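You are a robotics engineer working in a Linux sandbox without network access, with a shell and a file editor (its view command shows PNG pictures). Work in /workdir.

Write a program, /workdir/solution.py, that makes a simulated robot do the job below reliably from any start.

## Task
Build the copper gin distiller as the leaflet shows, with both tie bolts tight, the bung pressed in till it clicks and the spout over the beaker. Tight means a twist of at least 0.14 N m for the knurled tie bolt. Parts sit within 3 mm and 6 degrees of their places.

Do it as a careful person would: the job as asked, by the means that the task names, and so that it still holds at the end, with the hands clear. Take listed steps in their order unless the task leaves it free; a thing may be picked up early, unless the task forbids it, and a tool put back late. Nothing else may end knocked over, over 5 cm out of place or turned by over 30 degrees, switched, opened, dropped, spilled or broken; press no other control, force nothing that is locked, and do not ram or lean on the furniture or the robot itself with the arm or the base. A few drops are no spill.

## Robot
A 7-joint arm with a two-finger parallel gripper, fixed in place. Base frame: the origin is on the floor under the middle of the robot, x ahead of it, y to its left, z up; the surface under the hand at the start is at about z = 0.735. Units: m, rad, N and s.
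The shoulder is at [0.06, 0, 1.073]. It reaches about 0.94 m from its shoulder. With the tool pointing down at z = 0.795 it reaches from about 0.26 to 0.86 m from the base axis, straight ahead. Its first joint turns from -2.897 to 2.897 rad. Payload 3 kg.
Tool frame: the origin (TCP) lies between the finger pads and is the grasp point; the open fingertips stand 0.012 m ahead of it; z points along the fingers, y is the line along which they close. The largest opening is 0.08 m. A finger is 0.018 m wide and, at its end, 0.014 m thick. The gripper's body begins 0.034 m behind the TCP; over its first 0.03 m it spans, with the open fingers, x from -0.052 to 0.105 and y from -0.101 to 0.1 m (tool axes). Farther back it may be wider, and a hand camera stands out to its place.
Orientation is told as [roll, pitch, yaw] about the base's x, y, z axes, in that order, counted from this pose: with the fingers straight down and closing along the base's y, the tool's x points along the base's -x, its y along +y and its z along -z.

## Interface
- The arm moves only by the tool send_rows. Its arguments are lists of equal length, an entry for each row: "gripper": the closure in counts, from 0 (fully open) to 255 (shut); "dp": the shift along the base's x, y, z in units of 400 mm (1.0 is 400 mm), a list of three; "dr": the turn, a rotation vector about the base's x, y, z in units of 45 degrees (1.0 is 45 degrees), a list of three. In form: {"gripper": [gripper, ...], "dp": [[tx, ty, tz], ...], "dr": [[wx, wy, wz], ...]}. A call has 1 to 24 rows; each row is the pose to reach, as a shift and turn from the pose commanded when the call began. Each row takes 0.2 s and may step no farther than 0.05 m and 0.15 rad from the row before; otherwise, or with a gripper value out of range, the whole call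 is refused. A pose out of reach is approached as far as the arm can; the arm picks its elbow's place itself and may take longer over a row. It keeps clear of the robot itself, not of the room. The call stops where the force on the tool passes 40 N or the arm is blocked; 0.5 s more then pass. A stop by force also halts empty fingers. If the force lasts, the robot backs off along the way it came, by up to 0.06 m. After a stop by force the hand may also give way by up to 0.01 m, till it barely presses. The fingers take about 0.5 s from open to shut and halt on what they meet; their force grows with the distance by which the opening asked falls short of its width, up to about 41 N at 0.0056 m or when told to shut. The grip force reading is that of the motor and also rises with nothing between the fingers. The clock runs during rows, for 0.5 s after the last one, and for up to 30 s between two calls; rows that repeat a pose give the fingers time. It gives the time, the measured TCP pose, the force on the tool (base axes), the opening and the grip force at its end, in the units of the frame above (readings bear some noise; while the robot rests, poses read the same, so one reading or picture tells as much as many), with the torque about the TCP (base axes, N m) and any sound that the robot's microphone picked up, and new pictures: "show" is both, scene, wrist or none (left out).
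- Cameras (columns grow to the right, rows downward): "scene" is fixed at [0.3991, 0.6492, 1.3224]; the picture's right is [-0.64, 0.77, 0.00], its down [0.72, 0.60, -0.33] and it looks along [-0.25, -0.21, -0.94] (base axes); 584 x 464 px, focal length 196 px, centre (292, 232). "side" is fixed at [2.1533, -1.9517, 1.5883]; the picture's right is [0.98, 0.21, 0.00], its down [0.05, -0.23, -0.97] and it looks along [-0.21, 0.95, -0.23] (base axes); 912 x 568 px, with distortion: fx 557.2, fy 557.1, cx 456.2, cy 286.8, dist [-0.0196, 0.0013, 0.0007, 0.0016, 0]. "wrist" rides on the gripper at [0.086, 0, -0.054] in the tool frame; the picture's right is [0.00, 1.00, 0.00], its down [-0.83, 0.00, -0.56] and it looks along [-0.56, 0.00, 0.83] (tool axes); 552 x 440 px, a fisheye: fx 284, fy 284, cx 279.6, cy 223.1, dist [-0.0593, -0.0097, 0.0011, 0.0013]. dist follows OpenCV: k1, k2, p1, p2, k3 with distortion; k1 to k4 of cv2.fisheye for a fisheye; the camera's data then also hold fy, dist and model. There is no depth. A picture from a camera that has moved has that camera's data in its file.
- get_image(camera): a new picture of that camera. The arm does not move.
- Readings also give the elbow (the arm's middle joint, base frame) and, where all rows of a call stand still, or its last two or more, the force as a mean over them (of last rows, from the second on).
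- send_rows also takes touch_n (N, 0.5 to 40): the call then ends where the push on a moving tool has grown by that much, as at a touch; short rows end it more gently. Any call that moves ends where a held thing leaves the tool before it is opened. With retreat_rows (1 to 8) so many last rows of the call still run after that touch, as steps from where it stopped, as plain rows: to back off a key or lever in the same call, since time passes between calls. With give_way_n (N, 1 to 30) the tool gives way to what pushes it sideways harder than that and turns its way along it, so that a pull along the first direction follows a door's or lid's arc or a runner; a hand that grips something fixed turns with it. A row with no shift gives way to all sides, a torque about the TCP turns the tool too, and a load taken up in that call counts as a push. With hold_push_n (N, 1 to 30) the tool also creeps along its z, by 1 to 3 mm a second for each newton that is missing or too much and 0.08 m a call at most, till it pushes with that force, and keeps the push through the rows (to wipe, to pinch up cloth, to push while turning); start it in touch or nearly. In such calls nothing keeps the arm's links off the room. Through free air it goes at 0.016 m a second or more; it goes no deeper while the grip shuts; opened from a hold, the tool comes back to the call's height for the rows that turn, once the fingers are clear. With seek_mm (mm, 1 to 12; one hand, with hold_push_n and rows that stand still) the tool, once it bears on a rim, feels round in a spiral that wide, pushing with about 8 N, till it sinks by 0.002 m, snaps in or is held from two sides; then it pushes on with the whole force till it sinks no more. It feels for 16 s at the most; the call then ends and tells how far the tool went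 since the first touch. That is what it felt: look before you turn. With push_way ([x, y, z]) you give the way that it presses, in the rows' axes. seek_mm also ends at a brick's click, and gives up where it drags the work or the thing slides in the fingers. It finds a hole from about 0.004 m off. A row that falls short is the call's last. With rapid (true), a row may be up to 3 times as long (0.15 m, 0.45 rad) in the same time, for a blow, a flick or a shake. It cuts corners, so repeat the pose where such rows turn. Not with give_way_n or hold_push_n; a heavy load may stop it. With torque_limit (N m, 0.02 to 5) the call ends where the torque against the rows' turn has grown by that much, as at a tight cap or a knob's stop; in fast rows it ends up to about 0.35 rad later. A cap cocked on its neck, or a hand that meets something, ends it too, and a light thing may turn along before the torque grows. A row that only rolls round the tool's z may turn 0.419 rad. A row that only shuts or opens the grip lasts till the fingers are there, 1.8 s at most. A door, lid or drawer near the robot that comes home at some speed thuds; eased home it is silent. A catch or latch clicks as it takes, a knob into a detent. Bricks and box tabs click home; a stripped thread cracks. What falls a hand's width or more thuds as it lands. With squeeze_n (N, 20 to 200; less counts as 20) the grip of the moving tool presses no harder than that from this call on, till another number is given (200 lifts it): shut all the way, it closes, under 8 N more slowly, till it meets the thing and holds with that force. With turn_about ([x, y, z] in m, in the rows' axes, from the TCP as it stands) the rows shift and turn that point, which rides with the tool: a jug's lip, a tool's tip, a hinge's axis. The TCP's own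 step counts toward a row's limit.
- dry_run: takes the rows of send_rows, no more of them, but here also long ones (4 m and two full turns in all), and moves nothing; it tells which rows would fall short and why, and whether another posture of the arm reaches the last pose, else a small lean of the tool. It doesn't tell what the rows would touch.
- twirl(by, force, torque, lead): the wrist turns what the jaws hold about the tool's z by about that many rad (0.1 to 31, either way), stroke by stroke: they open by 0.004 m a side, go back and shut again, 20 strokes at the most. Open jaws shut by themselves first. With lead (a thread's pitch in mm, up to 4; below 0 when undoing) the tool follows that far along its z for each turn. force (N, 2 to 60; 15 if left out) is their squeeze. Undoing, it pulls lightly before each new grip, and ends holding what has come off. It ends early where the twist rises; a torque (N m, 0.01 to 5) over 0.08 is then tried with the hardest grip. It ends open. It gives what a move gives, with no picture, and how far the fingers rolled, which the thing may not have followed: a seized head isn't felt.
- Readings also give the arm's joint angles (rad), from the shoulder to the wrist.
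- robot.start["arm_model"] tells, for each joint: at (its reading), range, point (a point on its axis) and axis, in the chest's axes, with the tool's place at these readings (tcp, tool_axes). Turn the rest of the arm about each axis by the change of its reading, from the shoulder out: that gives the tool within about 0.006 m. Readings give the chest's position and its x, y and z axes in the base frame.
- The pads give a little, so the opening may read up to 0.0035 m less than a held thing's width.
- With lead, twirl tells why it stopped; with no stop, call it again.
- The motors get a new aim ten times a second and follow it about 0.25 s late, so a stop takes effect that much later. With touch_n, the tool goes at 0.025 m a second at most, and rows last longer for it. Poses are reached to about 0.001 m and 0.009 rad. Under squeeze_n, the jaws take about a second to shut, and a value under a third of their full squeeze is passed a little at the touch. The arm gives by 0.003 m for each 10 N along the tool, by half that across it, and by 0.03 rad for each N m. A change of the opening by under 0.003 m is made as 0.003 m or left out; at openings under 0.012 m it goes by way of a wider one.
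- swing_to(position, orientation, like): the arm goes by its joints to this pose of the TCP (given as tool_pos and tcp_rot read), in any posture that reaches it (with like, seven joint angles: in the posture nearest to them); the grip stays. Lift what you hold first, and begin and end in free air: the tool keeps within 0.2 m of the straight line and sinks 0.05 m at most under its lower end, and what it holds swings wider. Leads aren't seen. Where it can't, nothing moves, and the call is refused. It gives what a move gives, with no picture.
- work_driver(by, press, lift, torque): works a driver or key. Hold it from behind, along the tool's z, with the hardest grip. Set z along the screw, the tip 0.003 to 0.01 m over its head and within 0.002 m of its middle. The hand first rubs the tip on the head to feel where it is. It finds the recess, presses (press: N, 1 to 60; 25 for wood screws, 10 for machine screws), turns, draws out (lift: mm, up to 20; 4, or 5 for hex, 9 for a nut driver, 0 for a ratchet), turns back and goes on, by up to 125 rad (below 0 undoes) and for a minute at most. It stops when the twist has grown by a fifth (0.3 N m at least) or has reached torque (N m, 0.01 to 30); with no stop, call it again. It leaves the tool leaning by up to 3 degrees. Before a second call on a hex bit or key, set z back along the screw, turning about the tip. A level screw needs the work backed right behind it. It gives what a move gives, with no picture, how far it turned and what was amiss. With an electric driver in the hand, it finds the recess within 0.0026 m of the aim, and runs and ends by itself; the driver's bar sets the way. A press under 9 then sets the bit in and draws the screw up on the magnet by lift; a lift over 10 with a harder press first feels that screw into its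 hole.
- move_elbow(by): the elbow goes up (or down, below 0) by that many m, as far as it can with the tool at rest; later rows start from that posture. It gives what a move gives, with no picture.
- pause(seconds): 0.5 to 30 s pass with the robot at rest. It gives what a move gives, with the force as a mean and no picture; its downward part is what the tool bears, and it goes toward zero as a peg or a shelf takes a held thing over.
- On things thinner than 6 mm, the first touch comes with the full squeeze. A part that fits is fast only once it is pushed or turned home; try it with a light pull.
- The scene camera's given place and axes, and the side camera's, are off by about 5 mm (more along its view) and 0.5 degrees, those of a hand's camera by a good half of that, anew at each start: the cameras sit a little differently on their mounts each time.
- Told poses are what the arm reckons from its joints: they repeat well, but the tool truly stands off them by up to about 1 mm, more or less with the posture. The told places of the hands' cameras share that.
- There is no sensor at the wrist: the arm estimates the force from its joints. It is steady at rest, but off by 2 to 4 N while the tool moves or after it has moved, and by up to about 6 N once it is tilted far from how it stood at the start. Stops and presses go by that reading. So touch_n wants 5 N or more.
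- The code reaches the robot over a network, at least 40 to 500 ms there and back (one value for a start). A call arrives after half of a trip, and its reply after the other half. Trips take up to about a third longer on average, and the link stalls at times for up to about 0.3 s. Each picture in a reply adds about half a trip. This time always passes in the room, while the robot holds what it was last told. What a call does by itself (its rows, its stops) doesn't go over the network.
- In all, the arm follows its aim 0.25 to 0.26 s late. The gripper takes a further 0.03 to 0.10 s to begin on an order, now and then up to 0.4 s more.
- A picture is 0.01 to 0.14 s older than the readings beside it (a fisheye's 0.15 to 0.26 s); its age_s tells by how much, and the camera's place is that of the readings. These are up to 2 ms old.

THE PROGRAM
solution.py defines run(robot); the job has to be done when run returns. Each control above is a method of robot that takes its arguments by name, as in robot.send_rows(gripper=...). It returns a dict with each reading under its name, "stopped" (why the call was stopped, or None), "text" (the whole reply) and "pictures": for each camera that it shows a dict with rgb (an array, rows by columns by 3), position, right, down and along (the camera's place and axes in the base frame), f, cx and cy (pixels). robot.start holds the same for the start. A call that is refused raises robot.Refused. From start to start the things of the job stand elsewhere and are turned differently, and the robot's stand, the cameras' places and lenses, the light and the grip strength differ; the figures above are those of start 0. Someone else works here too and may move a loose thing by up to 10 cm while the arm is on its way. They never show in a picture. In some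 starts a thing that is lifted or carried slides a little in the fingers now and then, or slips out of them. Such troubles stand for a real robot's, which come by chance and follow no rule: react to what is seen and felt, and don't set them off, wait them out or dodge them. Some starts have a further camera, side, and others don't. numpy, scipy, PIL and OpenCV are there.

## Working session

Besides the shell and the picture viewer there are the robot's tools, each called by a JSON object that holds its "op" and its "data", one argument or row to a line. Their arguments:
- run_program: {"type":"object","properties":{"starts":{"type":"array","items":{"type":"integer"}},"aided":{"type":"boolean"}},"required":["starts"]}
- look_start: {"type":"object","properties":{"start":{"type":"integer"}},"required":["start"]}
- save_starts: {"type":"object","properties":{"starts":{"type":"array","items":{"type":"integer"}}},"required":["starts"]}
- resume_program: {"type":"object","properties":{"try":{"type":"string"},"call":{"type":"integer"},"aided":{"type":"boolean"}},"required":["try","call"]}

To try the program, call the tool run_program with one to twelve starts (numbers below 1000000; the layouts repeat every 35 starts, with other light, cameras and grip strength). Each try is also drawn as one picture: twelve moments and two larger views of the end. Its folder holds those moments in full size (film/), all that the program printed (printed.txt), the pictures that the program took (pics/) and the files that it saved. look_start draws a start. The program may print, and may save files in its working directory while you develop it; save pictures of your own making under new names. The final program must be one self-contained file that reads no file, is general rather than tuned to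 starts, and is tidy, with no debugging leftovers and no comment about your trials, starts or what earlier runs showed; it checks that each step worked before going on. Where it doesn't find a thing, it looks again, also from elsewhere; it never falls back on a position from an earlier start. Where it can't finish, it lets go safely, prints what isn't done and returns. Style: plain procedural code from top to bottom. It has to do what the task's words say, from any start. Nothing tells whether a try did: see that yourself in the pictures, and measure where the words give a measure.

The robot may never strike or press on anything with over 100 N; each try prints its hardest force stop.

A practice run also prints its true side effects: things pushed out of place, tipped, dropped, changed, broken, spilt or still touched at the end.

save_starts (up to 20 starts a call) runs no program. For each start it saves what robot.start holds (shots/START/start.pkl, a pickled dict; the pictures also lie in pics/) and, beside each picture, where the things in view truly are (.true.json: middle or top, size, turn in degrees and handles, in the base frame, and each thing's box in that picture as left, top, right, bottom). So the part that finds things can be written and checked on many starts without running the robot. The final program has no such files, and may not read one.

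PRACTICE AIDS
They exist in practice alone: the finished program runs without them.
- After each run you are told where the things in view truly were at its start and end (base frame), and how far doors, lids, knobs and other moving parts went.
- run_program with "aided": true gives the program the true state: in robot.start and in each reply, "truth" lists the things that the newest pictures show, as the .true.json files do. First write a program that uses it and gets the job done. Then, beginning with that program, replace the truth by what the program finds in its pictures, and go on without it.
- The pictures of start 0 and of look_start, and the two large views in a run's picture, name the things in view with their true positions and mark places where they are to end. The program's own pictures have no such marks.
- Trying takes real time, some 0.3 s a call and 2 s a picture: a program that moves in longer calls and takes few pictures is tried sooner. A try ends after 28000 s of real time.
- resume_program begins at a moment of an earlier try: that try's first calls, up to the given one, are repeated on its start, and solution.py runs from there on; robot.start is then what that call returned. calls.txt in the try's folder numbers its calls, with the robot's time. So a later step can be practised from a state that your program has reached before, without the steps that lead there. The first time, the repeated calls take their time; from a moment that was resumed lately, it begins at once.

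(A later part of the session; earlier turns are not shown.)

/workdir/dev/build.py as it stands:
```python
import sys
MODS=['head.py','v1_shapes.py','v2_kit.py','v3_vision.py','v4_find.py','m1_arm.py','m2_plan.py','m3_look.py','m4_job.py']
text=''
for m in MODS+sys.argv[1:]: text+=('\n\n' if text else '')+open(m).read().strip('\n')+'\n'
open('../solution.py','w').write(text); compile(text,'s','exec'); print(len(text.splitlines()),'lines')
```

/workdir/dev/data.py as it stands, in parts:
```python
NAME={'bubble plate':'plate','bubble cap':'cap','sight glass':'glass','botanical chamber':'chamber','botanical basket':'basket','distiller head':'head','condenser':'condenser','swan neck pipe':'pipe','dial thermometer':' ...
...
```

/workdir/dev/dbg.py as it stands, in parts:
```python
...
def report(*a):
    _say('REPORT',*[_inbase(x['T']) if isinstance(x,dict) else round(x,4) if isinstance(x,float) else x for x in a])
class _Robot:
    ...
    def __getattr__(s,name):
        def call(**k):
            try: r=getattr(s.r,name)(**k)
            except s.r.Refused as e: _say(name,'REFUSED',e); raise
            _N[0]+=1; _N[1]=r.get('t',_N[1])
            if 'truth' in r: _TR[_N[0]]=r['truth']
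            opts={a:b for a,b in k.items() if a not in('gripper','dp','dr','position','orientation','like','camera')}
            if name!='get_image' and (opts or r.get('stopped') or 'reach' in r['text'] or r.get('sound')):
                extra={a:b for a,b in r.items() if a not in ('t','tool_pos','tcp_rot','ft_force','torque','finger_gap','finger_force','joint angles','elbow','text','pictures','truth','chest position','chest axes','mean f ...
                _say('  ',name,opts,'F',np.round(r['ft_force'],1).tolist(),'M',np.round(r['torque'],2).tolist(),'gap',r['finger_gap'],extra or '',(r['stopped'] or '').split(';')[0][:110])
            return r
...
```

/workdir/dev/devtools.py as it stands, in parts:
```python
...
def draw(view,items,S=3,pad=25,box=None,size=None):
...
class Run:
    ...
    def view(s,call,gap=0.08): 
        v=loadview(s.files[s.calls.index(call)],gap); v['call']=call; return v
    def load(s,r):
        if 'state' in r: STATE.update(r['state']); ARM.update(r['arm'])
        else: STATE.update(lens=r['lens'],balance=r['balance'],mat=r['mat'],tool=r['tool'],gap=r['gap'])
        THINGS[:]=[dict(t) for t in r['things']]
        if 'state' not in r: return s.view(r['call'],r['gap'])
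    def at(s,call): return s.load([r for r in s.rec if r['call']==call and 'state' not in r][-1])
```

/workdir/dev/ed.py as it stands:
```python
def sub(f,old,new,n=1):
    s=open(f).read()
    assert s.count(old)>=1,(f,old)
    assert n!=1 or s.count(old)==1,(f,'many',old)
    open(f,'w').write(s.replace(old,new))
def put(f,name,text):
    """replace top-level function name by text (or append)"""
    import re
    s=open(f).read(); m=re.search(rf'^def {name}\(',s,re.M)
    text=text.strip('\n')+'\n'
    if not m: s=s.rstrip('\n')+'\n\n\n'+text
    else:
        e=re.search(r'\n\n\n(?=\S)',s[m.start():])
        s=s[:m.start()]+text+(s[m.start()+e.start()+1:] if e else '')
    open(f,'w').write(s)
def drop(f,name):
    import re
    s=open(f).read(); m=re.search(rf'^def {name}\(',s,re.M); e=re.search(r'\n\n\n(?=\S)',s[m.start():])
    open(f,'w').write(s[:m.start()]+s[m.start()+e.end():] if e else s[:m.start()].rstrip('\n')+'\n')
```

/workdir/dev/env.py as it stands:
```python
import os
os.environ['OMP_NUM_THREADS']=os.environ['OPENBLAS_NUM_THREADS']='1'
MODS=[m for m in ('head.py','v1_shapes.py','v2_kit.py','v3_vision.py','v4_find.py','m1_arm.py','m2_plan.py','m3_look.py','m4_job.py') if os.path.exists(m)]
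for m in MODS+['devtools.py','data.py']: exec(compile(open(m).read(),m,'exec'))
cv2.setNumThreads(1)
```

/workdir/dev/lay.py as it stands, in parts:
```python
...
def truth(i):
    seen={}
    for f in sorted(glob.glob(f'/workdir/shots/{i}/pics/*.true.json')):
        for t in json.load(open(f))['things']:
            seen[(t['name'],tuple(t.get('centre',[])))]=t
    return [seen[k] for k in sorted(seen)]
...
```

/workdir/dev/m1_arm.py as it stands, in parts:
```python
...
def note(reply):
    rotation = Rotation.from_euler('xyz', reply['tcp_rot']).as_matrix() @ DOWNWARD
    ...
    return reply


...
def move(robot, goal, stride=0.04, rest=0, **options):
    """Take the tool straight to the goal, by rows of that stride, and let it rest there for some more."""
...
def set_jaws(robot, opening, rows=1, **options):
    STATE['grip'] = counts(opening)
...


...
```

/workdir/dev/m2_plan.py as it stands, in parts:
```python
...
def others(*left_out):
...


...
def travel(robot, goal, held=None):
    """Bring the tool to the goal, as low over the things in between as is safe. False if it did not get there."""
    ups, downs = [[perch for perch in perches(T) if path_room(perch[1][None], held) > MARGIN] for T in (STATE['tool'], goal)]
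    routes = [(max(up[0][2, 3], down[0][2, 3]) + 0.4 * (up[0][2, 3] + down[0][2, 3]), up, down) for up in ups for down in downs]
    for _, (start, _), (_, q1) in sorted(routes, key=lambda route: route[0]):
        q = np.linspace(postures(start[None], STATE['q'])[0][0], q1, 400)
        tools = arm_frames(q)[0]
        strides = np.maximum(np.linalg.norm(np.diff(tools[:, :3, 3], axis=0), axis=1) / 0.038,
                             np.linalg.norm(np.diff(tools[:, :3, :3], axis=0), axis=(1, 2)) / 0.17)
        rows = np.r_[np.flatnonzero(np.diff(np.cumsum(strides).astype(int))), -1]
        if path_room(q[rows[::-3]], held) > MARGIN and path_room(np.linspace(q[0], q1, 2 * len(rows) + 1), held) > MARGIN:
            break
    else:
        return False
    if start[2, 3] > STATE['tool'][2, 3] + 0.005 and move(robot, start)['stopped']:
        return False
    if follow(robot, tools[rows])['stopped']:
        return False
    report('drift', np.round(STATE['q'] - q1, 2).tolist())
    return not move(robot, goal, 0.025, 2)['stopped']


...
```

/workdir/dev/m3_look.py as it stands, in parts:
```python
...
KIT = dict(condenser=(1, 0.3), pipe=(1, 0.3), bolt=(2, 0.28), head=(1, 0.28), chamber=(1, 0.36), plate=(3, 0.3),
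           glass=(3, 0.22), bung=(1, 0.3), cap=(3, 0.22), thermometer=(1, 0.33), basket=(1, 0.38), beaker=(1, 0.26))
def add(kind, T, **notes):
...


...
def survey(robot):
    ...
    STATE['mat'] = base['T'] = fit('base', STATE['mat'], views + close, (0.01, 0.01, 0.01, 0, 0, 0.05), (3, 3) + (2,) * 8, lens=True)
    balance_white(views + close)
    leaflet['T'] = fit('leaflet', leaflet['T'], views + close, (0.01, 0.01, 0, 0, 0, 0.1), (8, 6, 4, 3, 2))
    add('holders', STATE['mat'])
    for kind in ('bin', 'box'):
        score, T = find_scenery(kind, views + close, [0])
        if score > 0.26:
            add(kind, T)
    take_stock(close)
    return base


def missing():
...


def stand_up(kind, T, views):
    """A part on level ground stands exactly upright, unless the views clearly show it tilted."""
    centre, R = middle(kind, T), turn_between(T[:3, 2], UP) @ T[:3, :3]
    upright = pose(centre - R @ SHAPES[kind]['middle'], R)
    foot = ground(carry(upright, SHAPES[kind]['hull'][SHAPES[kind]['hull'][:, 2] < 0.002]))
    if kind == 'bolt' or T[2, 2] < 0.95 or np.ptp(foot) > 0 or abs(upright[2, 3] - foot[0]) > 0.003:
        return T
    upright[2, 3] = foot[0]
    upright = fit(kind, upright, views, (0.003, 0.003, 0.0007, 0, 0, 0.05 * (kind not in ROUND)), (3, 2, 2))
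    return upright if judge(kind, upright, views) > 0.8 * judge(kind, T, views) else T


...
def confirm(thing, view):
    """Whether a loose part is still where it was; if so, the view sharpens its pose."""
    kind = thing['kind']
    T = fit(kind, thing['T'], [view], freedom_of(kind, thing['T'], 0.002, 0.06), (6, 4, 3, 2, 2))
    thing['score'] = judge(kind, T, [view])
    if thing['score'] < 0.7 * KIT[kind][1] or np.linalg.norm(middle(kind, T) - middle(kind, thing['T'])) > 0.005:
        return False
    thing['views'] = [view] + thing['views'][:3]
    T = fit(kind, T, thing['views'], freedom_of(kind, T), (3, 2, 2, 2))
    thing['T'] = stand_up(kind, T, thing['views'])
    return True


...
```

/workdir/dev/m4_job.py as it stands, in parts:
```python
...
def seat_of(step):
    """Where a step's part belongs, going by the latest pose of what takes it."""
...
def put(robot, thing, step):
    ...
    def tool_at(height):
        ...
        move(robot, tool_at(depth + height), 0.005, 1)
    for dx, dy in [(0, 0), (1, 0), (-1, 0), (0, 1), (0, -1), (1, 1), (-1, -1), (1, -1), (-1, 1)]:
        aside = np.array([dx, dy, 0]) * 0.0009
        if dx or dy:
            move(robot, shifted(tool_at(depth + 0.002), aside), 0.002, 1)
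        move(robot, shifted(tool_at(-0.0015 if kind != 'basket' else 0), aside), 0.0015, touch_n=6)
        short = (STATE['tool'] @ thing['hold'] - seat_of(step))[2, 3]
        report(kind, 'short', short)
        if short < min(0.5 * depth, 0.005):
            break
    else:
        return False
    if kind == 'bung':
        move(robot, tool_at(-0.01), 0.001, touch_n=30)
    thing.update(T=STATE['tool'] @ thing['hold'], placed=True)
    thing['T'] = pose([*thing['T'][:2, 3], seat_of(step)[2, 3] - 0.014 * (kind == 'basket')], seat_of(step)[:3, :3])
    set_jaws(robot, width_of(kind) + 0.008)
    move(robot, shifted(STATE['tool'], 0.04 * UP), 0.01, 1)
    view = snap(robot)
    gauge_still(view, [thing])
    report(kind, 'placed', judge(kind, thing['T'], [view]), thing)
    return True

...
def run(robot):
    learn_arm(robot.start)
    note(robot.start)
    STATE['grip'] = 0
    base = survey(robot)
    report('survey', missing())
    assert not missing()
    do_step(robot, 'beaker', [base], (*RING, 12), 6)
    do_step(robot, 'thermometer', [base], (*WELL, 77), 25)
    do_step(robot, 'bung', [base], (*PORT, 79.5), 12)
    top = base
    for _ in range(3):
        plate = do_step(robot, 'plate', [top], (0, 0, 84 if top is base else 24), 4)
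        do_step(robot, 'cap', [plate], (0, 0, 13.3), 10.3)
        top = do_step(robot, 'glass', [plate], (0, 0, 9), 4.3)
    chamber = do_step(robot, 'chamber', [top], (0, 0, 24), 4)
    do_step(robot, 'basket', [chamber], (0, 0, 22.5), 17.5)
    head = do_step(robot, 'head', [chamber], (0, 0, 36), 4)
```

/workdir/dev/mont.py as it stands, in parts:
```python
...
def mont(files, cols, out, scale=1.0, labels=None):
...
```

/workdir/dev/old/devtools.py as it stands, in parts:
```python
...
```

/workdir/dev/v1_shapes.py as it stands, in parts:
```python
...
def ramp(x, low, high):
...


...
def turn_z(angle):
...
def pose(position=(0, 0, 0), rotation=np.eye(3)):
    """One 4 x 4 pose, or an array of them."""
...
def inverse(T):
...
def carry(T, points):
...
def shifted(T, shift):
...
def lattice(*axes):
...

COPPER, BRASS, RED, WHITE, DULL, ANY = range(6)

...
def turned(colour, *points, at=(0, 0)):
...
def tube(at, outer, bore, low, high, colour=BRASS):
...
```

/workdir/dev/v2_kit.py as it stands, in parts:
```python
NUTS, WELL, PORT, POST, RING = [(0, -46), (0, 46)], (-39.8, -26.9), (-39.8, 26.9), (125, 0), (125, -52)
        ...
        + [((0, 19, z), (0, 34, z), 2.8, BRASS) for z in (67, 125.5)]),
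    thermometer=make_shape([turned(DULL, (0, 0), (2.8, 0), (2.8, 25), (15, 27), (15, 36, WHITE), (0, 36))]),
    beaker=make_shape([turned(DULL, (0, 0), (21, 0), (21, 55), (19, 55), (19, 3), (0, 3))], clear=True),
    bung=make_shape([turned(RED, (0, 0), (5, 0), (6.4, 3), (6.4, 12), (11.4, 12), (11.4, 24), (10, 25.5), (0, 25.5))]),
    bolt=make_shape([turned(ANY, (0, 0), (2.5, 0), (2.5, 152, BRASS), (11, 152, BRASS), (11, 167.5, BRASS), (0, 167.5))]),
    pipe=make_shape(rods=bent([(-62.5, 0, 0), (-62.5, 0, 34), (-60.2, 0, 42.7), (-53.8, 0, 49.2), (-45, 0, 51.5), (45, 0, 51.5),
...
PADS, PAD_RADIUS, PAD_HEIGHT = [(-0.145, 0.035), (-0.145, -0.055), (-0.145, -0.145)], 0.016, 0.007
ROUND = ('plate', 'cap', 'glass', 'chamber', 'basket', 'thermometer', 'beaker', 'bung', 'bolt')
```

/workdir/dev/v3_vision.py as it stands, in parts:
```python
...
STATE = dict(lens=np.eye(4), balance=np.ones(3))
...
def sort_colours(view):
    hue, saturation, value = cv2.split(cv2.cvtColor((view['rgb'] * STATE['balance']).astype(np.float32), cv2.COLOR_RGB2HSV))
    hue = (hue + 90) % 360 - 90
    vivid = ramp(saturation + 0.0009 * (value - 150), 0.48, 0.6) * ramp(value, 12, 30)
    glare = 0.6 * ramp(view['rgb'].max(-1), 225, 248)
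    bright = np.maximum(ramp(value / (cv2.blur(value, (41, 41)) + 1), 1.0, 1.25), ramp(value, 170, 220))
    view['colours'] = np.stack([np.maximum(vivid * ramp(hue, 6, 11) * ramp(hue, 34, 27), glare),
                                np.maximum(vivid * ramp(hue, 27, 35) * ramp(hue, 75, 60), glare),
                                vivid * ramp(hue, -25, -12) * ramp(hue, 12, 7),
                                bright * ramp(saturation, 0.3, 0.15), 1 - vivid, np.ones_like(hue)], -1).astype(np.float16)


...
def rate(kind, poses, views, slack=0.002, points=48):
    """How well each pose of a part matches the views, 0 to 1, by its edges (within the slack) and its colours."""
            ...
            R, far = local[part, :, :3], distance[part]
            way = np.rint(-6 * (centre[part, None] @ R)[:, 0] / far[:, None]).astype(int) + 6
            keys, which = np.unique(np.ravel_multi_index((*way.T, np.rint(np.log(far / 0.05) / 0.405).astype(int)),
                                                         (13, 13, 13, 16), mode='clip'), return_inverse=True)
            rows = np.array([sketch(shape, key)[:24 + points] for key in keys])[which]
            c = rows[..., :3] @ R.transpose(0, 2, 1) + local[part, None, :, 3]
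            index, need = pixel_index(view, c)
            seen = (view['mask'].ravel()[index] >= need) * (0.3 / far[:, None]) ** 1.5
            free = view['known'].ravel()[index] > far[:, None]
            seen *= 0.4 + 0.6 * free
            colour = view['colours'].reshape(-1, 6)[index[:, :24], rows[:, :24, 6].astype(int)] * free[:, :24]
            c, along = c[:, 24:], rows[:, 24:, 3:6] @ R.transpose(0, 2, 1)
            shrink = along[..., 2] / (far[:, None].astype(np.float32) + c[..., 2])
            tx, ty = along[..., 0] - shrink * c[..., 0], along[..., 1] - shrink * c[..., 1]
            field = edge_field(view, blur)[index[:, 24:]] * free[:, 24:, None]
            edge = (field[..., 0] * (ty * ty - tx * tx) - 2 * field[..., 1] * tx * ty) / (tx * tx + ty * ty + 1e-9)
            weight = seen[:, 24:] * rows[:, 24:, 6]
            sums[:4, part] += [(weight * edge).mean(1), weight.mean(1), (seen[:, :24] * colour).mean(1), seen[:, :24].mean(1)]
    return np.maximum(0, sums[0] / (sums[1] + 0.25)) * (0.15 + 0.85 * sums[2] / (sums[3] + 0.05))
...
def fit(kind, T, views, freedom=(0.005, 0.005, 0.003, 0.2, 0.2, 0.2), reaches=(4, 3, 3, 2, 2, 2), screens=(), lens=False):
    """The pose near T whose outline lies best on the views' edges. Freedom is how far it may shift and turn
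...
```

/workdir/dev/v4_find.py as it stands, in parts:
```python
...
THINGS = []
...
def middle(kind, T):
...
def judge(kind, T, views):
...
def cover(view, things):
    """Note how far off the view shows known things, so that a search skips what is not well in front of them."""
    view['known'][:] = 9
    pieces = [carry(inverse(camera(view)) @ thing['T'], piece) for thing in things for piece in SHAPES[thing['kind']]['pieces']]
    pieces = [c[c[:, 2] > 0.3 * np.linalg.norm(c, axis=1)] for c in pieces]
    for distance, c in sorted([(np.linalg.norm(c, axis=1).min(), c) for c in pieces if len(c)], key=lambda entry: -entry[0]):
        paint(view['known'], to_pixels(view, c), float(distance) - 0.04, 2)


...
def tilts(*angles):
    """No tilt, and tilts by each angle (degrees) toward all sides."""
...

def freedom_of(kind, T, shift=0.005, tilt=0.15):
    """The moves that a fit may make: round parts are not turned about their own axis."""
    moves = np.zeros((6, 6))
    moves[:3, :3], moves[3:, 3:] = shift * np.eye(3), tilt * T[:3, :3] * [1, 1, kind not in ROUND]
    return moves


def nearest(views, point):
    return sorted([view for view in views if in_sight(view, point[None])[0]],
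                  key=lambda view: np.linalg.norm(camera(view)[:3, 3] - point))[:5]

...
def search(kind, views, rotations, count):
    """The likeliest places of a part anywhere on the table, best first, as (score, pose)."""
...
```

```bash
cd /workdir/runs; grep -o 'bolt 0[^;]*;\|MISSING.*' 010_start*/log.txt | head -12; grep drift 010_start0/log.txt | cut -d' ' -f5- | tr '\n' ' ' ; echo; grep -v 'drift\|stock' 010_start0/log.txt | cut -c1-200 | tail -n +4 | head -64
```

```text
010_start0/log.txt:bolt 0.34 [400.3, 61.4, -1.6] tilt 3.6;
010_start0/log.txt:bolt 0.28 [459.5, 62.4, -1.2] tilt 3.8;
010_start0/log.txt:MISSING []
010_start0/log.txt:MISSING []
010_start3/log.txt:bolt 0.38 [394.7, 56.3, -1.2] tilt 2.1;
010_start3/log.txt:MISSING ['bolt']
010_start5/log.txt:bolt 0.38 [400.9, 61.3, -1.3] tilt 3.8;
010_start5/log.txt:MISSING ['bolt']
[-0.61, -0.01, 0.61, 0.0, 0.04, 0.0, -0.03] [-0.6, 0.03, 0.61, -0.01, -0.12, 0.01, 0.08] [-0.27, 0.02, 0.36, 0.01, -0.16, 0.0, 0.11] [-0.41, -0.0, 0.4, 0.0, 0.01, 0.0, -0.01] [-0.31, 0.01, 0.31, 0.0, -0.05, -0.01, 0.04] [-0.11, 0.0, 0.13, -0.0, -0.05, 0.0, 0.03] [-0.23, 0.01, 0.27, 0.0, -0.11, 0.01, 0.07] [-0.13, 0.0, 0.13, -0.0, -0.02, 0.01, 0.01] [-0.19, 0.01, 0.23, -0.0, -0.1, 0.01, 0.07] [-0.29, -0.01, 0.28, 0.0, 0.05, -0.01, -0.04] [-0.35, 0.03, 0.4, -0.01, -0.13, 0.01, 0.1] [-0.52, -0.03, 0.52, 0.0, 0.08, 0.0, -0.07] [-0.41, 0.06, 0.52, 0.0, -0.23, -0.01, 0.15] [-0.61, 0.05, 0.64, 0.0, -0.15, -0.01, 0.1] [-0.18, 0.05, 0.48, -0.02, -0.4, -0.0, 0.11] [-0.46, 0.01, 0.46, -0.0, -0.07, 0.03, 0.05] [-0.68, 0.09, 0.71, -0.2, -0.84, 0.12, 0.81] [-0.67, 0.06, 0.64, 0.0, -0.29, -0.01, 0.2] [-0.27, 0.01, 0.28, -0.0, -0.05, 0.01, 0.04] [-0.26, -0.01, 0.26, 0.0, 0.06, -0.0, -0.05] [-0.26, 0.01, 0.24, -0.0, -0.1, 0.0, 0.07] [-0.83, 0.07, 0.83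, -0.01, -0.24, 0.02, 0.17] [-0.46, -0.01, 0.47, -0.01, 0.05, 0.01, -0.04] [-0.5, 0.08, 0.57, -0.0, -0.32, -0.0, 0.22] 
[58 128s] confirm beaker True 0.52 d [0.1, -0.1, 0.1] [105.1, -144.3, 0.5] tilt 0.0
[60 132s]    send_rows {'touch_n': 8} F [0.9, -0.4, 1.1] M [0.13, 0.07, -0.29] gap 0.0529  
[61 132s] confirm beaker True 0.57 d [-0.0, 0.1, 0.2] [104.9, -144.3, 0.7] tilt 0.0
[63 136s]    send_rows {'squeeze_n': 30} F [-1.0, -1.1, 1.4] M [0.17, -0.06, -0.18] gap 0.0413  
[68 145s] hold beaker 0.55 d [-0.4, 0.1, -0.0] rot [-0.0, -0.2, -0.0]
[68 145s] still d [-0.4, 0.2, -0.2]
[70 147s] hold beaker 0.56 d [-0.5, -0.1, 0.1] rot [0.0, -0.1, 0.0]
[70 147s] still d [-0.3, 0.1, -0.0]
[72 151s]    send_rows {'touch_n': 6} F [0.2, 0.0, 1.5] M [-0.03, 0.18, -0.1] gap 0.0413  stopped in row 6: the force on the tool changed by as much as was asked
[72 151s] REPORT beaker short 0.0025
[75 154s] still d [-0.0, 0.2, -0.3] beaker [125.4, -52.2, 12.0] tilt 0.0
[75 154s] REPORT beaker placed 0.5601 [125.4, -52.2, 12.0] tilt 0.0
[75 154s] DONE beaker
[75 154s] grip thermometer 0.0 lean -0 0.9s
[80 164s] confirm thermometer False 0.2 d [0.0, 0.0, 0.0] [405.2, -179.2, 1.9] tilt 12.2
[87 178s] grip thermometer 0.0 lean -0 0.9s
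[91 185s] confirm thermometer True 0.55 d [-1.2, -0.6, 0.3] [411.7, -177.1, 0.8] tilt 0.0
[93 189s]    send_rows {'touch_n': 8} F [-0.8, -0.4, 1.3] M [-0.02, -0.31, -0.14] gap 0.0413  
[94 189s] confirm thermometer True 0.33 d [-0.1, 0.1, -0.4] [411.6, -177.1, 0.4] tilt 0.0
[95 191s]    send_rows {'squeeze_n': 30} F [0.1, 0.2, 1.0] M [-0.08, -0.13, -0.15] gap 0.0289  
[100 200s] hold thermometer 0.22 d [-0.2, -0.0, -0.2] rot [0.0, 0.1, -0.0]
[100 200s] still d [0.3, -0.4, 0.2]
[102 202s] hold thermometer 0.21 d [-0.2, -0.0, -0.1] rot [0.0, -0.0, -0.0]
[102 202s] still d [-0.0, -0.1, -0.1]
[104 209s]    send_rows {'touch_n': 6} F [-0.2, 0.4, 0.7] M [-0.16, -0.18, -0.01] gap 0.0289  stopped in row 20: the force on the tool changed by as much as was asked
[104 209s] REPORT thermometer short 0.001
[107 212s] still d [-0.0, -0.1, -0.2] thermometer [-39.7, -27.0, 77.0] tilt 0.0
[107 212s] REPORT thermometer placed 0.2129 [-39.7, -27.0, 77.0] tilt 0.0
[107 212s] DONE thermometer
[107 212s] grip bung 1.1 lean -20 0.4s
[113 223s] confirm bung True 0.58 d [0.1, 0.2, 0.1] [192.0, -236.9, 0.5] tilt 0.0
[115 227s]    send_rows {'touch_n': 8} F [0.0, 0.9, 0.7] M [-0.18, -0.01, 0.0] gap 0.034  
[116 227s] confirm bung True 0.66 d [-1.5, -0.3, 0.2] [191.2, -238.2, 0.7] tilt 0.0
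[118 230s]    send_rows {'squeeze_n': 30} F [0.4, 0.9, 0.4] M [-0.18, 0.12, -0.13] gap 0.0221  
[123 238s] hold bung 0.61 d [-0.3, 0.1, -0.3] rot [-0.0, -0.1, -0.0]
[123 238s] still d [0.0, 0.3, 0.1]
[125 240s] hold bung 0.56 d [-0.1, -0.1, -0.2] rot [0.0, 0.1, 0.0]
[125 240s] still d [-0.1, 0.1, 0.1]
[127 244s]    send_rows {'touch_n': 6} F [-1.3, 0.6, 0.8] M [-0.16, -0.17, 0.09] gap 0.0227  stopped in row 6: the force on the tool changed by as much as was asked
[127 244s] REPORT bung short 0.0087
[129 248s]    send_rows {'touch_n': 6} F [0.7, 1.1, -2.6] M [-0.34, 0.03, -0.17] gap 0.023  stopped in row 8: the force on the tool changed by as much as was asked
[129 248s] REPORT bung short 0.0066
[131 252s]    send_rows {'touch_n': 6} F [0.1, 1.0, -0.9] M [-0.21, -0.12, -0.14] gap 0.023  stopped in row 9: the force on the tool changed by as much as was asked
[131 252s] REPORT bung short 0.0071
[133 256s]    send_rows {'touch_n': 6} F [0.6, -2.3, -0.2] M [-0.14, -0.17, -0.05] gap 0.023  stopped in row 5: the force on the tool changed by as much as was asked
[133 256s] REPORT bung short 0.0098
[135 260s]    send_rows {'touch_n': 6} F [0.6, 1.0, -1.3] M [-0.04, -0.06, -0.14] gap 0.0227  stopped in row 8: the force on the tool changed by as much as was asked
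[135 260s] REPORT bung short 0.0072
[137 263s]    send_rows {'touch_n': 6} F [-0.4, 0.0, 1.5] M [-0.28, -0.01, -0.11] gap 0.0227  stopped in row 7: the force on the tool changed by as much as was asked
[137 263s] REPORT bung short 0.0084
[139 267s]    send_rows {'touch_n': 6} F [-0.7, -0.1, 1.0] M [-0.2, -0.08, -0.21] gap 0.023  stopped in row 7: the force on the tool changed by as much as was asked
[139 267s] REPORT bung short 0.0077
[141 271s]    send_rows {'touch_n': 6} F [-0.1, 2.2, 0.0] M [-0.25, -0.14, -0.12] gap 0.0227  stopped in row 7: the force on the tool changed by as much as was asked
[141 271s] REPORT bung short 0.0081
[143 275s]    send_rows {'touch_n': 6} F [-0.2, -1.2, 1.0] M [-0.01, -0.14, -0.2] gap 0.0227  stopped in row 7: the force on the tool changed by as much as was asked
[143 275s] REPORT bung short 0.0079
[143 275s]   File "solution.py", line 1156, in run     try: _run(_Robot(robot))   File "solution.py", line 1098, in run     do_step(robot, 'bung', [base], (*PORT, 79.5), 12)   File "solution.py", line
[143 275s] END cpu 69.48871708
```

```bash
cd /workdir/dev; cat > tmp.py <<'E'
exec(open('env.py').read())
R=Run('010_start0'); ims=[]
for c in (91,94,102,107):
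    v=R.at(c); t=[t for t in THINGS if t['kind']=='thermometer'][0]; ims.append(draw(v,[('thermometer',t['T'])],size=400,pad=18))
R.load(R.rec[0]); B=STATE['mat']
for c in R.calls[8:10]:
    v=R.view(c)
    for t in THINGS:
        if t['kind']=='bolt': ims.append(draw(v,[('bolt',t['T'])],size=400,pad=18))
for c in (70,75,116,125):
    v=R.at(c); t=[t for t in THINGS if t['kind']==('beaker' if c<100 else 'bung')][0]; ims.append(draw(v,[(t['kind'],t['T'])],size=400,pad=25))
mont(ims,4,'m1.png')
E
python tmp.py
```

```text
(no output)
```

View /workdir/dev/m1.png

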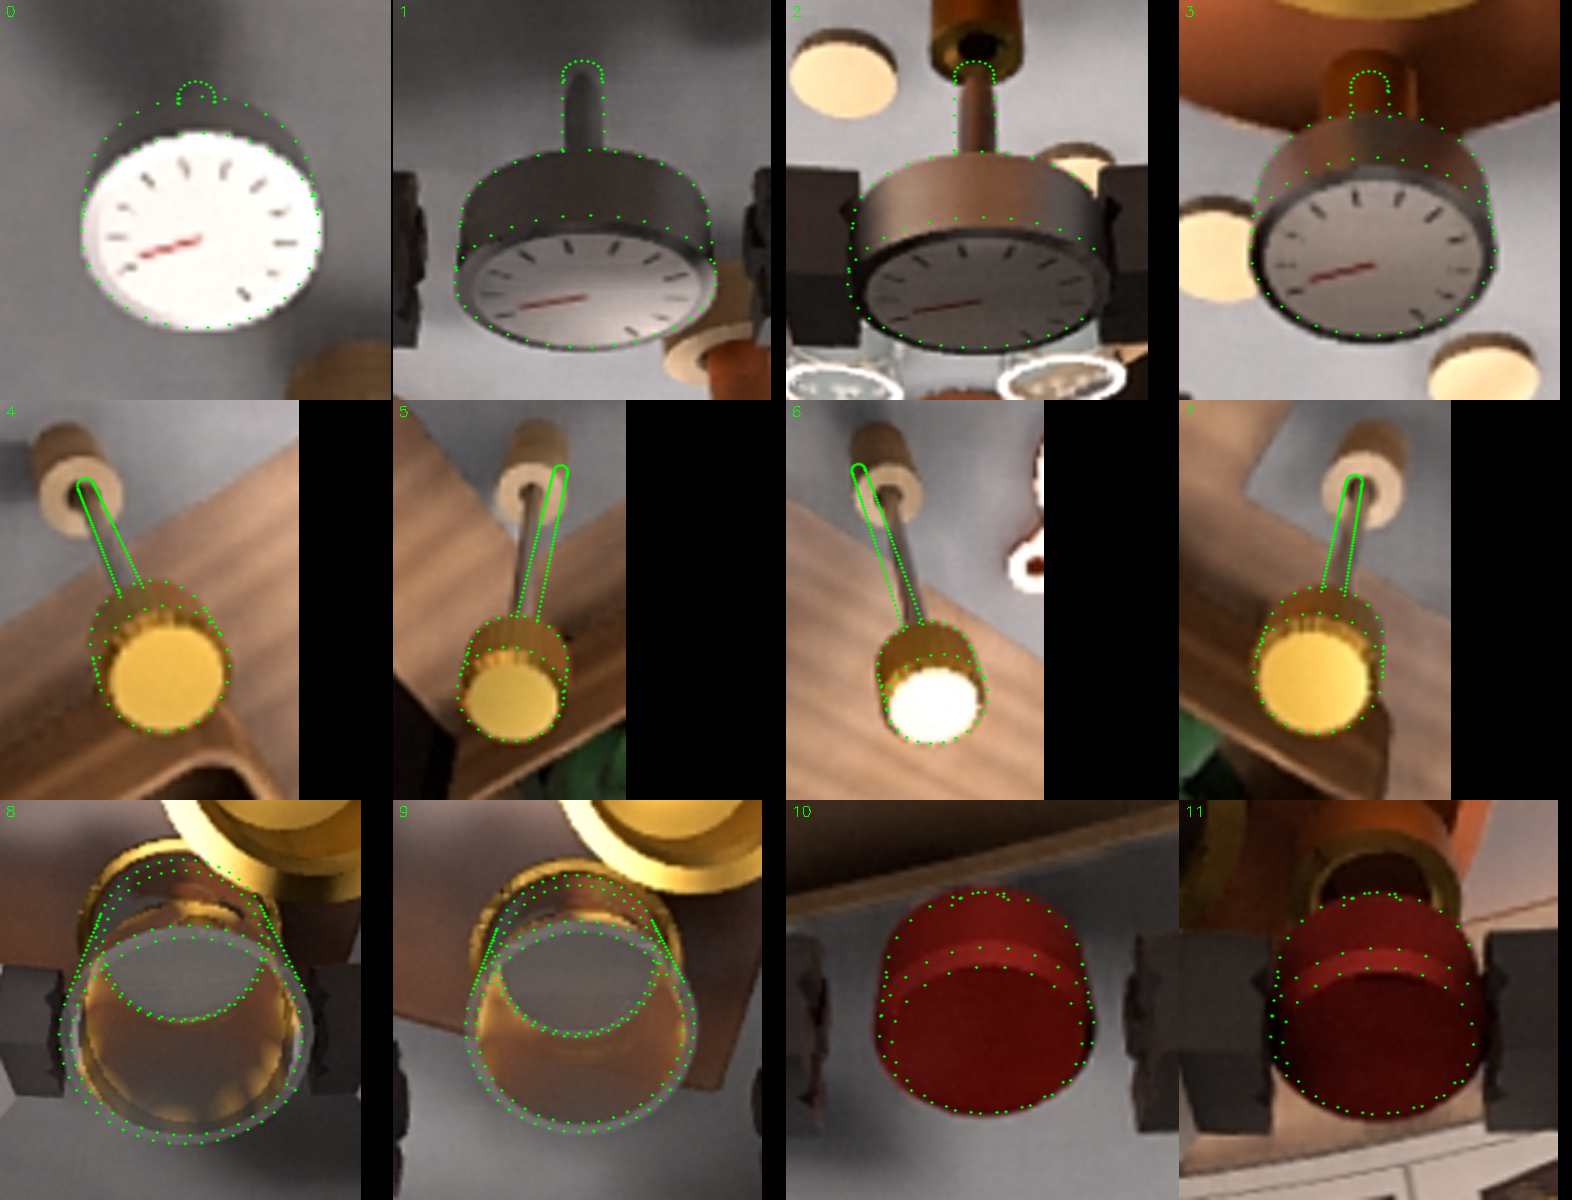

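```bash
cd /workdir/dev; python - <<'E'
from ed import *
sub('v1_shapes.py',"COPPER, BRASS, RED, WHITE, DULL, ANY = range(6)","COPPER, BRASS, RED, WHITE, PALE, DULL, ANY = range(7)")
sub('v3_vision.py',"bright * ramp(saturation, 0.3, 0.15), 1 - vivid,","bright * grey, (0.7 + 0.3 * bright) * grey, 1 - vivid,")
sub('v3_vision.py',"    view['colours'] = np.stack","    grey = ramp(saturation, 0.3, 0.15)\n    view['colours'] = np.stack")
sub('v3_vision.py',"reshape(-1, 6)[index","reshape(-1, ANY + 1)[index")
sub('v3_vision.py',"view['known'].ravel()[index] > far[:, None]","view['known'].ravel()[index] > c[..., 2]")
sub('v4_find.py',"sorted([(np.linalg.norm(c, axis=1).min(), c) for","sorted([(c[:, 2].min(), c) for")
sub('v2_kit.py',"turned(DULL, (0, 0), (2.8, 0), (2.8, 25), (15, 27), (15, 36, WHITE), (0, 36))","turned(ANY, (0, 0), (2.5, 0), (2.5, 25), (15, 26.5), (15, 35.5), (14, 36.5, PALE), (0, 36.5))")
sub('v2_kit.py',"(11, 167.5, BRASS), (0, 167.5))","(11, 166, BRASS), (9.7, 167.5, BRASS), (0, 167.5))")
sub('v2_kit.py',"ROUND = (","HOLDERS = dict(bolt=[(0.4, 0.05, 0), (0.46, 0.05, 0)], pipe=[(0.305, -0.125, 0)])\nROUND = (")
put('v4_find.py','freedom_of','''
def freedom_of(kind, T, shift=0.005, tilt=0.15):
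    """The moves that a fit may make: round parts are not turned about their axis, and a standing bolt pivots in its tube."""
    moves = np.zeros((6, 6))
    moves[:3, :3], moves[3:, 3:] = shift * np.eye(3), tilt * T[:3, :3] * [1, 1, kind not in ROUND]
    if kind == 'bolt' and T[2, 2] > 0.99:
        moves = moves * [0.1, 0.1, 0.3, 0.15, 0.15, 0]
        moves[:3, 3:] = np.cross(moves[3:, 3:].T, 0.06 * T[:3, 2]).T
    return moves
''')
put('m3_look.py','take_stock','''
def screens_for(thing):
    return [(other['kind'], other['T']) for other in others(thing) if other['kind'] in ('base', 'holders') or other.get('placed')]


def take_stock(views):
    """Add to the known things the missing parts that the views show."""
    def accept(score, T):
        centre = middle(kind, T)
        apart = all(np.linalg.norm(centre - middle(kind, thing['T'])) > 0.018 for thing in THINGS if thing['kind'] == kind)
        if score > KIT[kind][1] and kind in missing() and apart:
            add(kind, stand_up(kind, T, nearest(views, centre)), views=nearest(views, centre), score=score)
    for kind in dict.fromkeys(missing()):
        for view in views:
            cover(view, [thing for thing in THINGS if thing['kind'] != 'holders'])
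        for spot in HOLDERS.get(kind, ()):
            poses = STATE['mat'] @ pose(spot, tilts(1, 2))
            near = nearest(views, middle(kind, poses[0]))
            T = poses[rate(kind, poses, near, 0.001, 232).argmax()]
            T = fit(kind, T, near, freedom_of(kind, T), (3, 2, 2, 2), screens_for(None))
            accept(1.2 * judge(kind, T, near), T)
        if kind in missing():
            spins = np.radians(np.arange(0, 360, 45) if kind in ('head', 'condenser') else [0])
            for score, T in search(kind, views, STATE['mat'][:3, :3] @ turn_z(spins), KIT[kind][0] + 3):
                accept(score, T)
''')
sub('m3_look.py',"(6, 4, 3, 2, 2))\n    thing['score']","(6, 4, 3, 2, 2), screens_for(thing))\n    thing['score']")
sub('m3_look.py',"freedom_of(kind, T), (3, 2, 2, 2))\n    thing['T']","freedom_of(kind, T), (3, 2, 2, 2), screens_for(thing))\n    thing['T']")
sub('m4_job.py',"if short < min(0.5 * depth, 0.005):","if short < (0.0105 if kind == 'bung' else min(0.5 * depth, 0.005)):")
sub('m4_job.py',"        move(robot, tool_at(-0.01), 0.001, touch_n=30)\n","        set_jaws(robot, 0, 2, squeeze_n=200)\n        move(robot, tool_at(-0.01), 0.001, touch_n=28)\n        report('bung', (STATE['tool'] @ thing['hold'] - seat_of(step))[2, 3])\n")
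sub('m4_job.py',"(*RING, 12), 6)","(*RING, 14), 4)")
sub('m4_job.py',"(*WELL, 77), 25)","(*WELL, 78), 24)")
sub('m2_plan.py',"""    report('drift', np.round(STATE['q'] - q1, 2).tolist())
""","""    if np.abs(STATE['q'] - q1).max() > 0.35:
        report('drift', np.round(STATE['q'] - q1, 2).tolist())
        note(robot.move_elbow(by=0.1))
        report('drift after', np.round(STATE['q'] - q1, 2).tolist())
""")
sub('dbg.py',"if a not in('gripper',","if a not in('by','gripper',")
E
cat > tmp.py <<'E'
exec(open('env.py').read())
for n in (0,3,5):
    R=Run(f'010_start{n}'); R.load(R.rec[0]); V=[R.view(c) for c in R.calls[3:18]]
    THINGS[:]=[t for t in THINGS if t['kind'] not in ('bolt','pipe','thermometer')]; k=len(THINGS)
    take_stock(V); B=STATE['mat']; print([(t['kind'],round(t.get('score',0),2),(carry(inverse(B),t['T'][:3,3])*1000).round(1).tolist(),np.degrees(np.arccos(t['T'][2,2])).round(1)) for t in THINGS[k:]],missing())
print(R.truth[50])
E
python tmp.py | cut -c1-700; python build.py dbg.py
```

```text
[('pipe', 0.61, [305.1, -125.1, -0.7], np.float64(nan)), ('bolt', 0.5, [400.2, 50.1, -1.0], np.float64(1.2)), ('bolt', 0.43, [460.0, 49.8, -0.5], np.float64(1.2)), ('thermometer', 0.66, [404.8, -178.4, 1.6], np.float64(11.0))] []
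[('pipe', 0.63, [305.0, -125.0, -0.0], np.float64(0.0)), ('bolt', 0.49, [400.2, 50.1, -0.4], np.float64(1.1)), ('bolt', 0.44, [460.1, 49.9, -0.4], np.float64(1.1)), ('thermometer', 0.65, [544.0, -3.5, -9.2], np.float64(0.0))] []
[('pipe', 0.62, [304.5, -124.7, -0.6], np.float64(0.0)), ('bolt', 0.46, [400.2, 50.2, -0.9], np.float64(1.2)), ('bolt', 0.43, [460.0, 49.8, -0.8], np.float64(1.2)), ('thermometer', 0.62, [404.2, -68.1, 0.1], np.float64(0.0))] []
[{'name': 'bubble plate', 'centre': [0.414, 0.675, 0.752], 'size': [0.058, 0.058, 0.024], 'yaw': -146.0, 'tilt': 17, 'foot_top_z': [0.731, 0.774]}, {'name': 'bubble cap', 'centre': [0.207, 0.789, 0.752], 'size': [0.022, 0.022, 0.016], 'yaw': 112.0, 'tilt': 0, 'foot_top_z': [0.744, 0.759]}, {'name': 'sight glass', 'centre': [0.125, 0.742, 0.757], 'size': [0.055, 0.055, 0.028], 'yaw': -174.0, 'tilt': 18, 'foot_top_z': [0.731, 0.782]}, {'name': 'bubble plate', 'centre': [0.107, 0.481, 0.752], 'size': [0.058, 0.058, 0.024], 'yaw': 12.0, 'tilt': 17, 'foot_top_z': [0.729, 0.775]}, {'name': 'bubble cap', 'centre': [0.225, 0.735, 0.752], 'size': [0.022, 0.022, 0.016], 'yaw': 36.0, 'tilt': 0, 'foot_t
1181 lines/workdir/dev/tmp.py:5: RuntimeWarning: invalid value encountered in arccos
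  take_stock(V); B=STATE['mat']; print([(t['kind'],round(t.get('score',0),2),(carry(inverse(B),t['T'][:3,3])*1000).round(1).tolist(),np.degrees(np.arccos(t['T'][2,2])).round(1)) for t in THINGS[k:]],missing())
```

```bash
cd /workdir/dev; cat > tmp.py <<'E'
exec(open('env.py').read())
R=Run('010_start0'); R.load(R.rec[0]); V=[R.view(c) for c in R.calls[3:18]]
t=[t for t in THINGS if t['kind']=='thermometer'][0]; B=STATE['mat']
V=nearest(V,middle('thermometer',t['T']))
U=fit('thermometer',B@pose([.4116,-.1771,0]),V,(0.003,0.003,0.0007,0,0,0)); W=fit('thermometer',t['T'],V,freedom_of('thermometer',t['T']))
print([[round(judge('thermometer',T,[v]),2) for v in V] for T in (U,W)],judge('thermometer',U,V),judge('thermometer',W,V),carry(inverse(B),U[:3,3]))
mont([draw(v,[('thermometer',T)],size=300,pad=10) for T in (U,W) for v in V],len(V),'m1.png')
import collections
for s in range(35):
    seen={}
    for f in glob.glob(f'../shots/{s}/pics/*.true.json'):
        d=json.load(open(f)); d=d if isinstance(d,list) else d.get('things',d)
        for t in d:
            if t.get('tilt',0)>3: seen[tuple(t['centre'])]=NAME[t['name']][:4]+str(t['tilt'])
    print(s,*sorted(seen.values()),end='; ')
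E
python tmp.py
```

```text
[[0.62, 0.59, 0.31, 0.38, 0.37], [0.69, 0.52, 0.42, 0.39, 0.43]] 0.6255807422241824 0.6691317612593998 [ 0.41097054 -0.17683942 -0.00002134]
0 cap27 plat17 plat20; 1; 2 glas14 plat12 plat20 plat4; 3 glas17 plat19; 4 glas17 plat12; 5 beak19 glas18 plat17 plat17; 6; 7 plat12; 8 plat11 plat11; 9 plat12; 10 cap29 plat12 plat18; 11 plat11 plat21; 12 plat13; 13 glas13 plat17; 14; 15; 16 plat21; 17 plat22; 18 plat11 plat20; 19 plat10 plat19; 20; 21 cap180 plat12; 22; 23; 24 plat17; 25 plat14; 26 plat16; 27 plat14; 28 cap34 plat22; 29 plat17 plat21; 30 plat17; 31 plat12; 32 beak20; 33 glas18; 34 plat12; 
```

View /workdir/dev/m1.png

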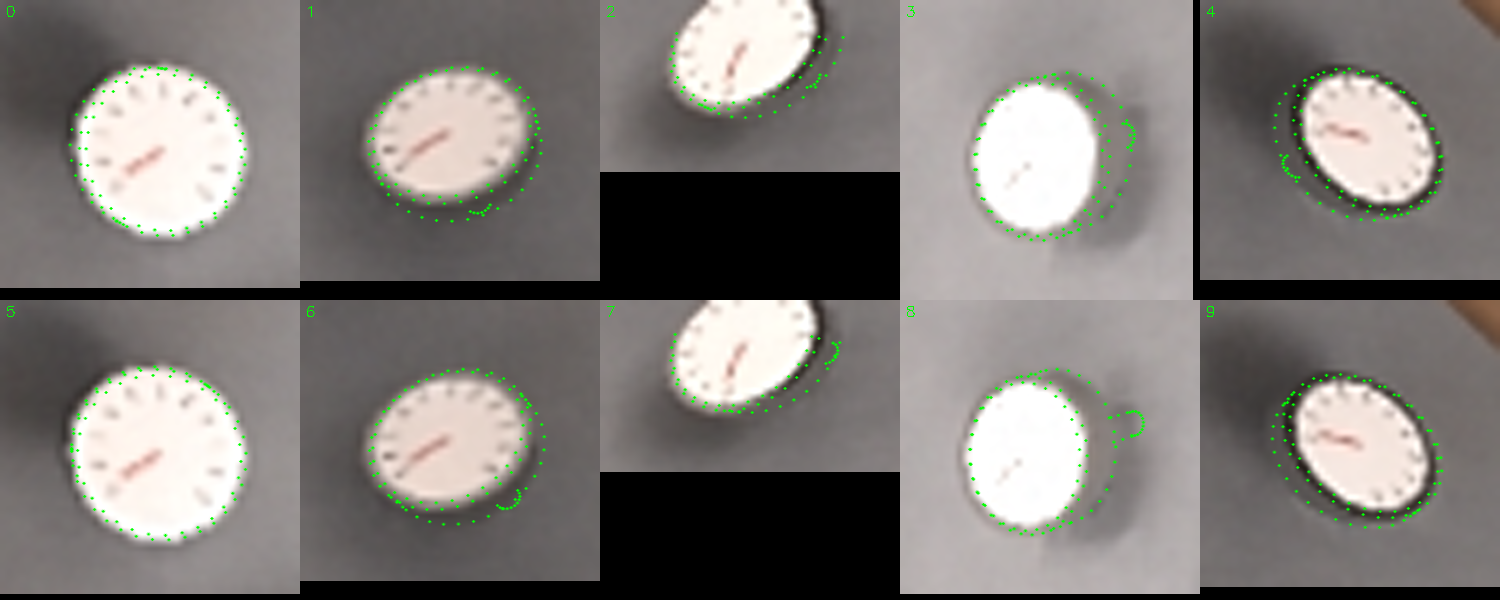

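```bash
cd /workdir/dev; python - <<'E'
from ed import *
sub('m3_look.py',"""    upright[2, 3] = foot[0]
""","""    poses = shifted(upright, lattice(*[np.arange(-0.004, 0.0041, 0.001)] * 2, [foot[0] - upright[2, 3]]))
    upright = poses[rate(kind, poses, views, 0.0007, 120).argmax()]
""")
E
python build.py dbg.py
```

```text
1182 lines
```

{"op": "run_program", "data": {
  "starts": [0,3,5],
  "aided": true
}}

```text
start 0: the program ran to its end; ended at 511 s after 294 calls; force stops 0; side effects: gin plate2 is still touched; picture: runs/011_start0/film.png
truly, at the start (base frame, m): bubble plate middle [0.243, 0.597, 0.762], turned -120.0 degrees; bubble cap middle [0.036, 0.699, 0.752], turned 97.0 degrees; sight glass middle [0.017, 0.484, 0.758], turned 54.0 degrees; bubble plate middle [-0.064, 0.542, 0.756], turned 139.0 degrees; bubble cap middle [0.073, 0.767, 0.747], turned 97.0 degrees; sight glass middle [0.171, 0.704, 0.758], turned -53.0 degrees; bubble plate middle [0.071, 0.381, 0.753], turned -17.0 degrees; bubble cap middle [0.08, 0.525, 0.752], turned -45.0 degrees; sight glass middle [0.023, 0.582, 0.758], turned -45.0 degrees; botanical chamber middle [0.521, 0.307, 0.764], turned 53.0 degrees; botanical basket middle [0.25, 0.255, 0.757], turned -133.0 degrees; distiller head middle [0.575, 0.242, 0.766], turned -45.0 degrees; condenser middle [0.716, 0.073, 0.822], turned -38.0 degrees; swan neck pipe middle [0.469, 0.165, 0.773], turned -45.0 degrees; dial thermometer middle [0.508, 0.052, 0.762], turned 135.0 degrees; receiving beaker middle [0.314, 0.293, 0.771], turned -44.0 degrees
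truly, at the end (base frame, m): bubble plate middle [0.342, 0.47, 0.873], turned -110.0 degrees; sight glass middle [0.017, 0.484, 0.758], turned 54.0 degrees; bubble plate middle [0.341, 0.469, 0.84], turned 49.0 degrees; bubble cap middle [0.073, 0.768, 0.747], turned 97.0 degrees; sight glass middle [0.342, 0.469, 0.851], turned -3.0 degrees; bubble plate middle [0.342, 0.471, 0.906], turned -13.0 degrees; sight glass middle [0.342, 0.47, 0.884], turned -105.0 degrees; botanical chamber middle [0.521, 0.308, 0.764], turned 53.0 degrees; botanical basket middle [0.25, 0.255, 0.757], turned -133.0 degrees; distiller head middle [0.575, 0.242, 0.766], turned -45.0 degrees; condenser middle [0.716, 0.073, 0.822], turned -38.0 degrees; swan neck pipe middle [0.469, 0.165, 0.773], turned -45.0 degrees; dial thermometer middle [0.295, 0.478, 0.84], turned -125.0 degrees; receiving beaker middle [0.393, 0.343, 0.785], turned 56.0 degrees; knurled tie bolt middle [0.66, 0.223, 0.827], turned -45.0 degrees; knurled tie bolt middle [0.702, 0.18, 0.827], turned -45.0 degrees
  raise RuntimeError('put ' + kind)
RuntimeError: put plate

start 3: the program ran to its end; ended at 544 s after 326 calls; force stops 0; side effects: gin sight0 is still touched; picture: runs/011_start3/film.png
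truly, at the start (base frame, m): bubble plate middle [0.608, 0.385, 0.763], turned -90.0 degrees; bubble cap middle [0.521, 0.457, 0.752], turned -35.0 degrees; sight glass middle [0.556, 0.638, 0.756], turned -122.0 degrees; bubble plate middle [0.518, 0.385, 0.763], turned -90.0 degrees; bubble cap middle [0.591, 0.566, 0.752], turned -149.0 degrees; sight glass middle [0.52, 0.525, 0.758], turned -176.0 degrees; bubble plate middle [0.318, 0.526, 0.753], turned 37.0 degrees; bubble cap middle [0.428, 0.465, 0.752], turned -90.0 degrees; sight glass middle [0.428, 0.545, 0.758], turned -90.0 degrees; botanical chamber middle [0.69, -0.029, 0.755], turned 97.0 degrees; botanical basket middle [0.424, 0.209, 0.757], turned -10.0 degrees; distiller head middle [0.554, -0.153, 0.766], turned -169.0 degrees; condenser middle [0.43, -0.228, 0.831], turned -150.0 degrees; swan neck pipe middle [0.448, -0.065, 0.773], turned -90.0 degrees; dial thermometer middle [0.568, -0.304, 0.753], turned 60.0 degrees; receiving beaker middle [0.44, 0.041, 0.771], turned -84.0 degrees
truly, at the end (base frame, m): bubble plate middle [0.575, 0.241, 0.873], turned -131.0 degrees; bubble cap middle [0.573, 0.241, 0.849], turned -65.0 degrees; sight glass middle [0.577, 0.242, 0.918], turned -170.0 degrees; bubble plate middle [0.574, 0.24, 0.84], turned -120.0 degrees; bubble cap middle [0.576, 0.242, 0.915], turned 161.0 degrees; sight glass middle [0.574, 0.241, 0.851], turned 104.0 degrees; bubble plate middle [0.576, 0.241, 0.906], turned 5.0 degrees; bubble cap middle [0.575, 0.241, 0.882], turned -120.0 degrees; sight glass middle [0.576, 0.241, 0.884], turned -150.0 degrees; botanical chamber middle [0.69, -0.029, 0.755], turned 97.0 degrees; botanical basket middle [0.424,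 0.209, 0.757], turned -10.0 degrees; distiller head middle [0.554, -0.153, 0.766], turned -169.0 degrees; condenser middle [0.43, -0.228, 0.831], turned -150.0 degrees; swan neck pipe middle [0.448, -0.065, 0.773], turned -90.0 degrees; dial thermometer middle [0.546, 0.279, 0.84], turned 170.0 degrees; receiving beaker middle [0.521, 0.115, 0.785], turned 26.0 degrees
  raise RuntimeError('put ' + kind)
RuntimeError: put glass

start 5: the program ran to its end; ended at 421 s after 227 calls; force stops 0; side effects: none; picture: runs/011_start5/film.png
truly, at the start (base frame, m): bubble plate middle [0.414, 0.675, 0.752], turned -146.0 degrees; bubble cap middle [0.207, 0.789, 0.752], turned 112.0 degrees; sight glass middle [0.125, 0.742, 0.757], turned -174.0 degrees; bubble plate middle [0.107, 0.481, 0.752], turned 12.0 degrees; bubble cap middle [0.225, 0.735, 0.752], turned 36.0 degrees; sight glass middle [0.193, 0.681, 0.758], turned -45.0 degrees; bubble plate middle [0.389, 0.337, 0.756], turned 148.0 degrees; bubble cap middle [0.186, 0.561, 0.752], turned -45.0 degrees; sight glass middle [0.13, 0.617, 0.758], turned -45.0 degrees; botanical chamber middle [0.639, 0.363, 0.764], turned -45.0 degrees; botanical basket middle [0.485, 0.226, 0.757], turned 50.0 degrees; distiller head middle [0.843, 0.151, 0.757], turned -50.0 degrees; condenser middle [0.584, 0.073, 0.831], turned 93.0 degrees; swan neck pipe middle [0.575, 0.2, 0.773], turned -45.0 degrees; dial thermometer middle [0.686, 0.17, 0.762], turned 6.0 degrees; receiving beaker middle [0.4, 0.182, 0.767], turned -93.0 degrees
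truly, at the end (base frame, m): bubble plate middle [0.414, 0.676, 0.752], turned -146.0 degrees; bubble cap middle [0.207, 0.789, 0.752], turned 112.0 degrees; sight glass middle [0.125, 0.742, 0.757], turned -174.0 degrees; bubble plate middle [0.107, 0.481, 0.752], turned 12.0 degrees; bubble cap middle [0.447, 0.504, 0.849], turned 26.0 degrees; sight glass middle [0.193, 0.681, 0.758], turned -45.0 degrees; bubble plate middle [0.448, 0.504, 0.84], turned 138.0 degrees; bubble cap middle [0.186, 0.561, 0.752], turned -45.0 degrees; sight glass middle [0.13, 0.617, 0.758], turned -45.0 degrees; botanical chamber middle [0.639, 0.363, 0.764], turned -45.0 degrees; botanical basket middle [0.485, 0.226, 0.757], turned 50.0 degrees; distiller head middle [0.843, 0.151, 0.757], turned -50.0 degrees; condenser middle [0.584, 0.073, 0.831], turned 93.0 degrees; swan neck pipe middle [0.575, 0.2, 0.773], turned -45.0 degrees; dial thermometer middle [0.401, 0.514, 0.84], turned 46.0 degrees; receiving beaker middle [0.499, 0.38, 0.785], turned 94.0 degrees
raise RuntimeError('take ' + kind)
RuntimeError: take glass
```

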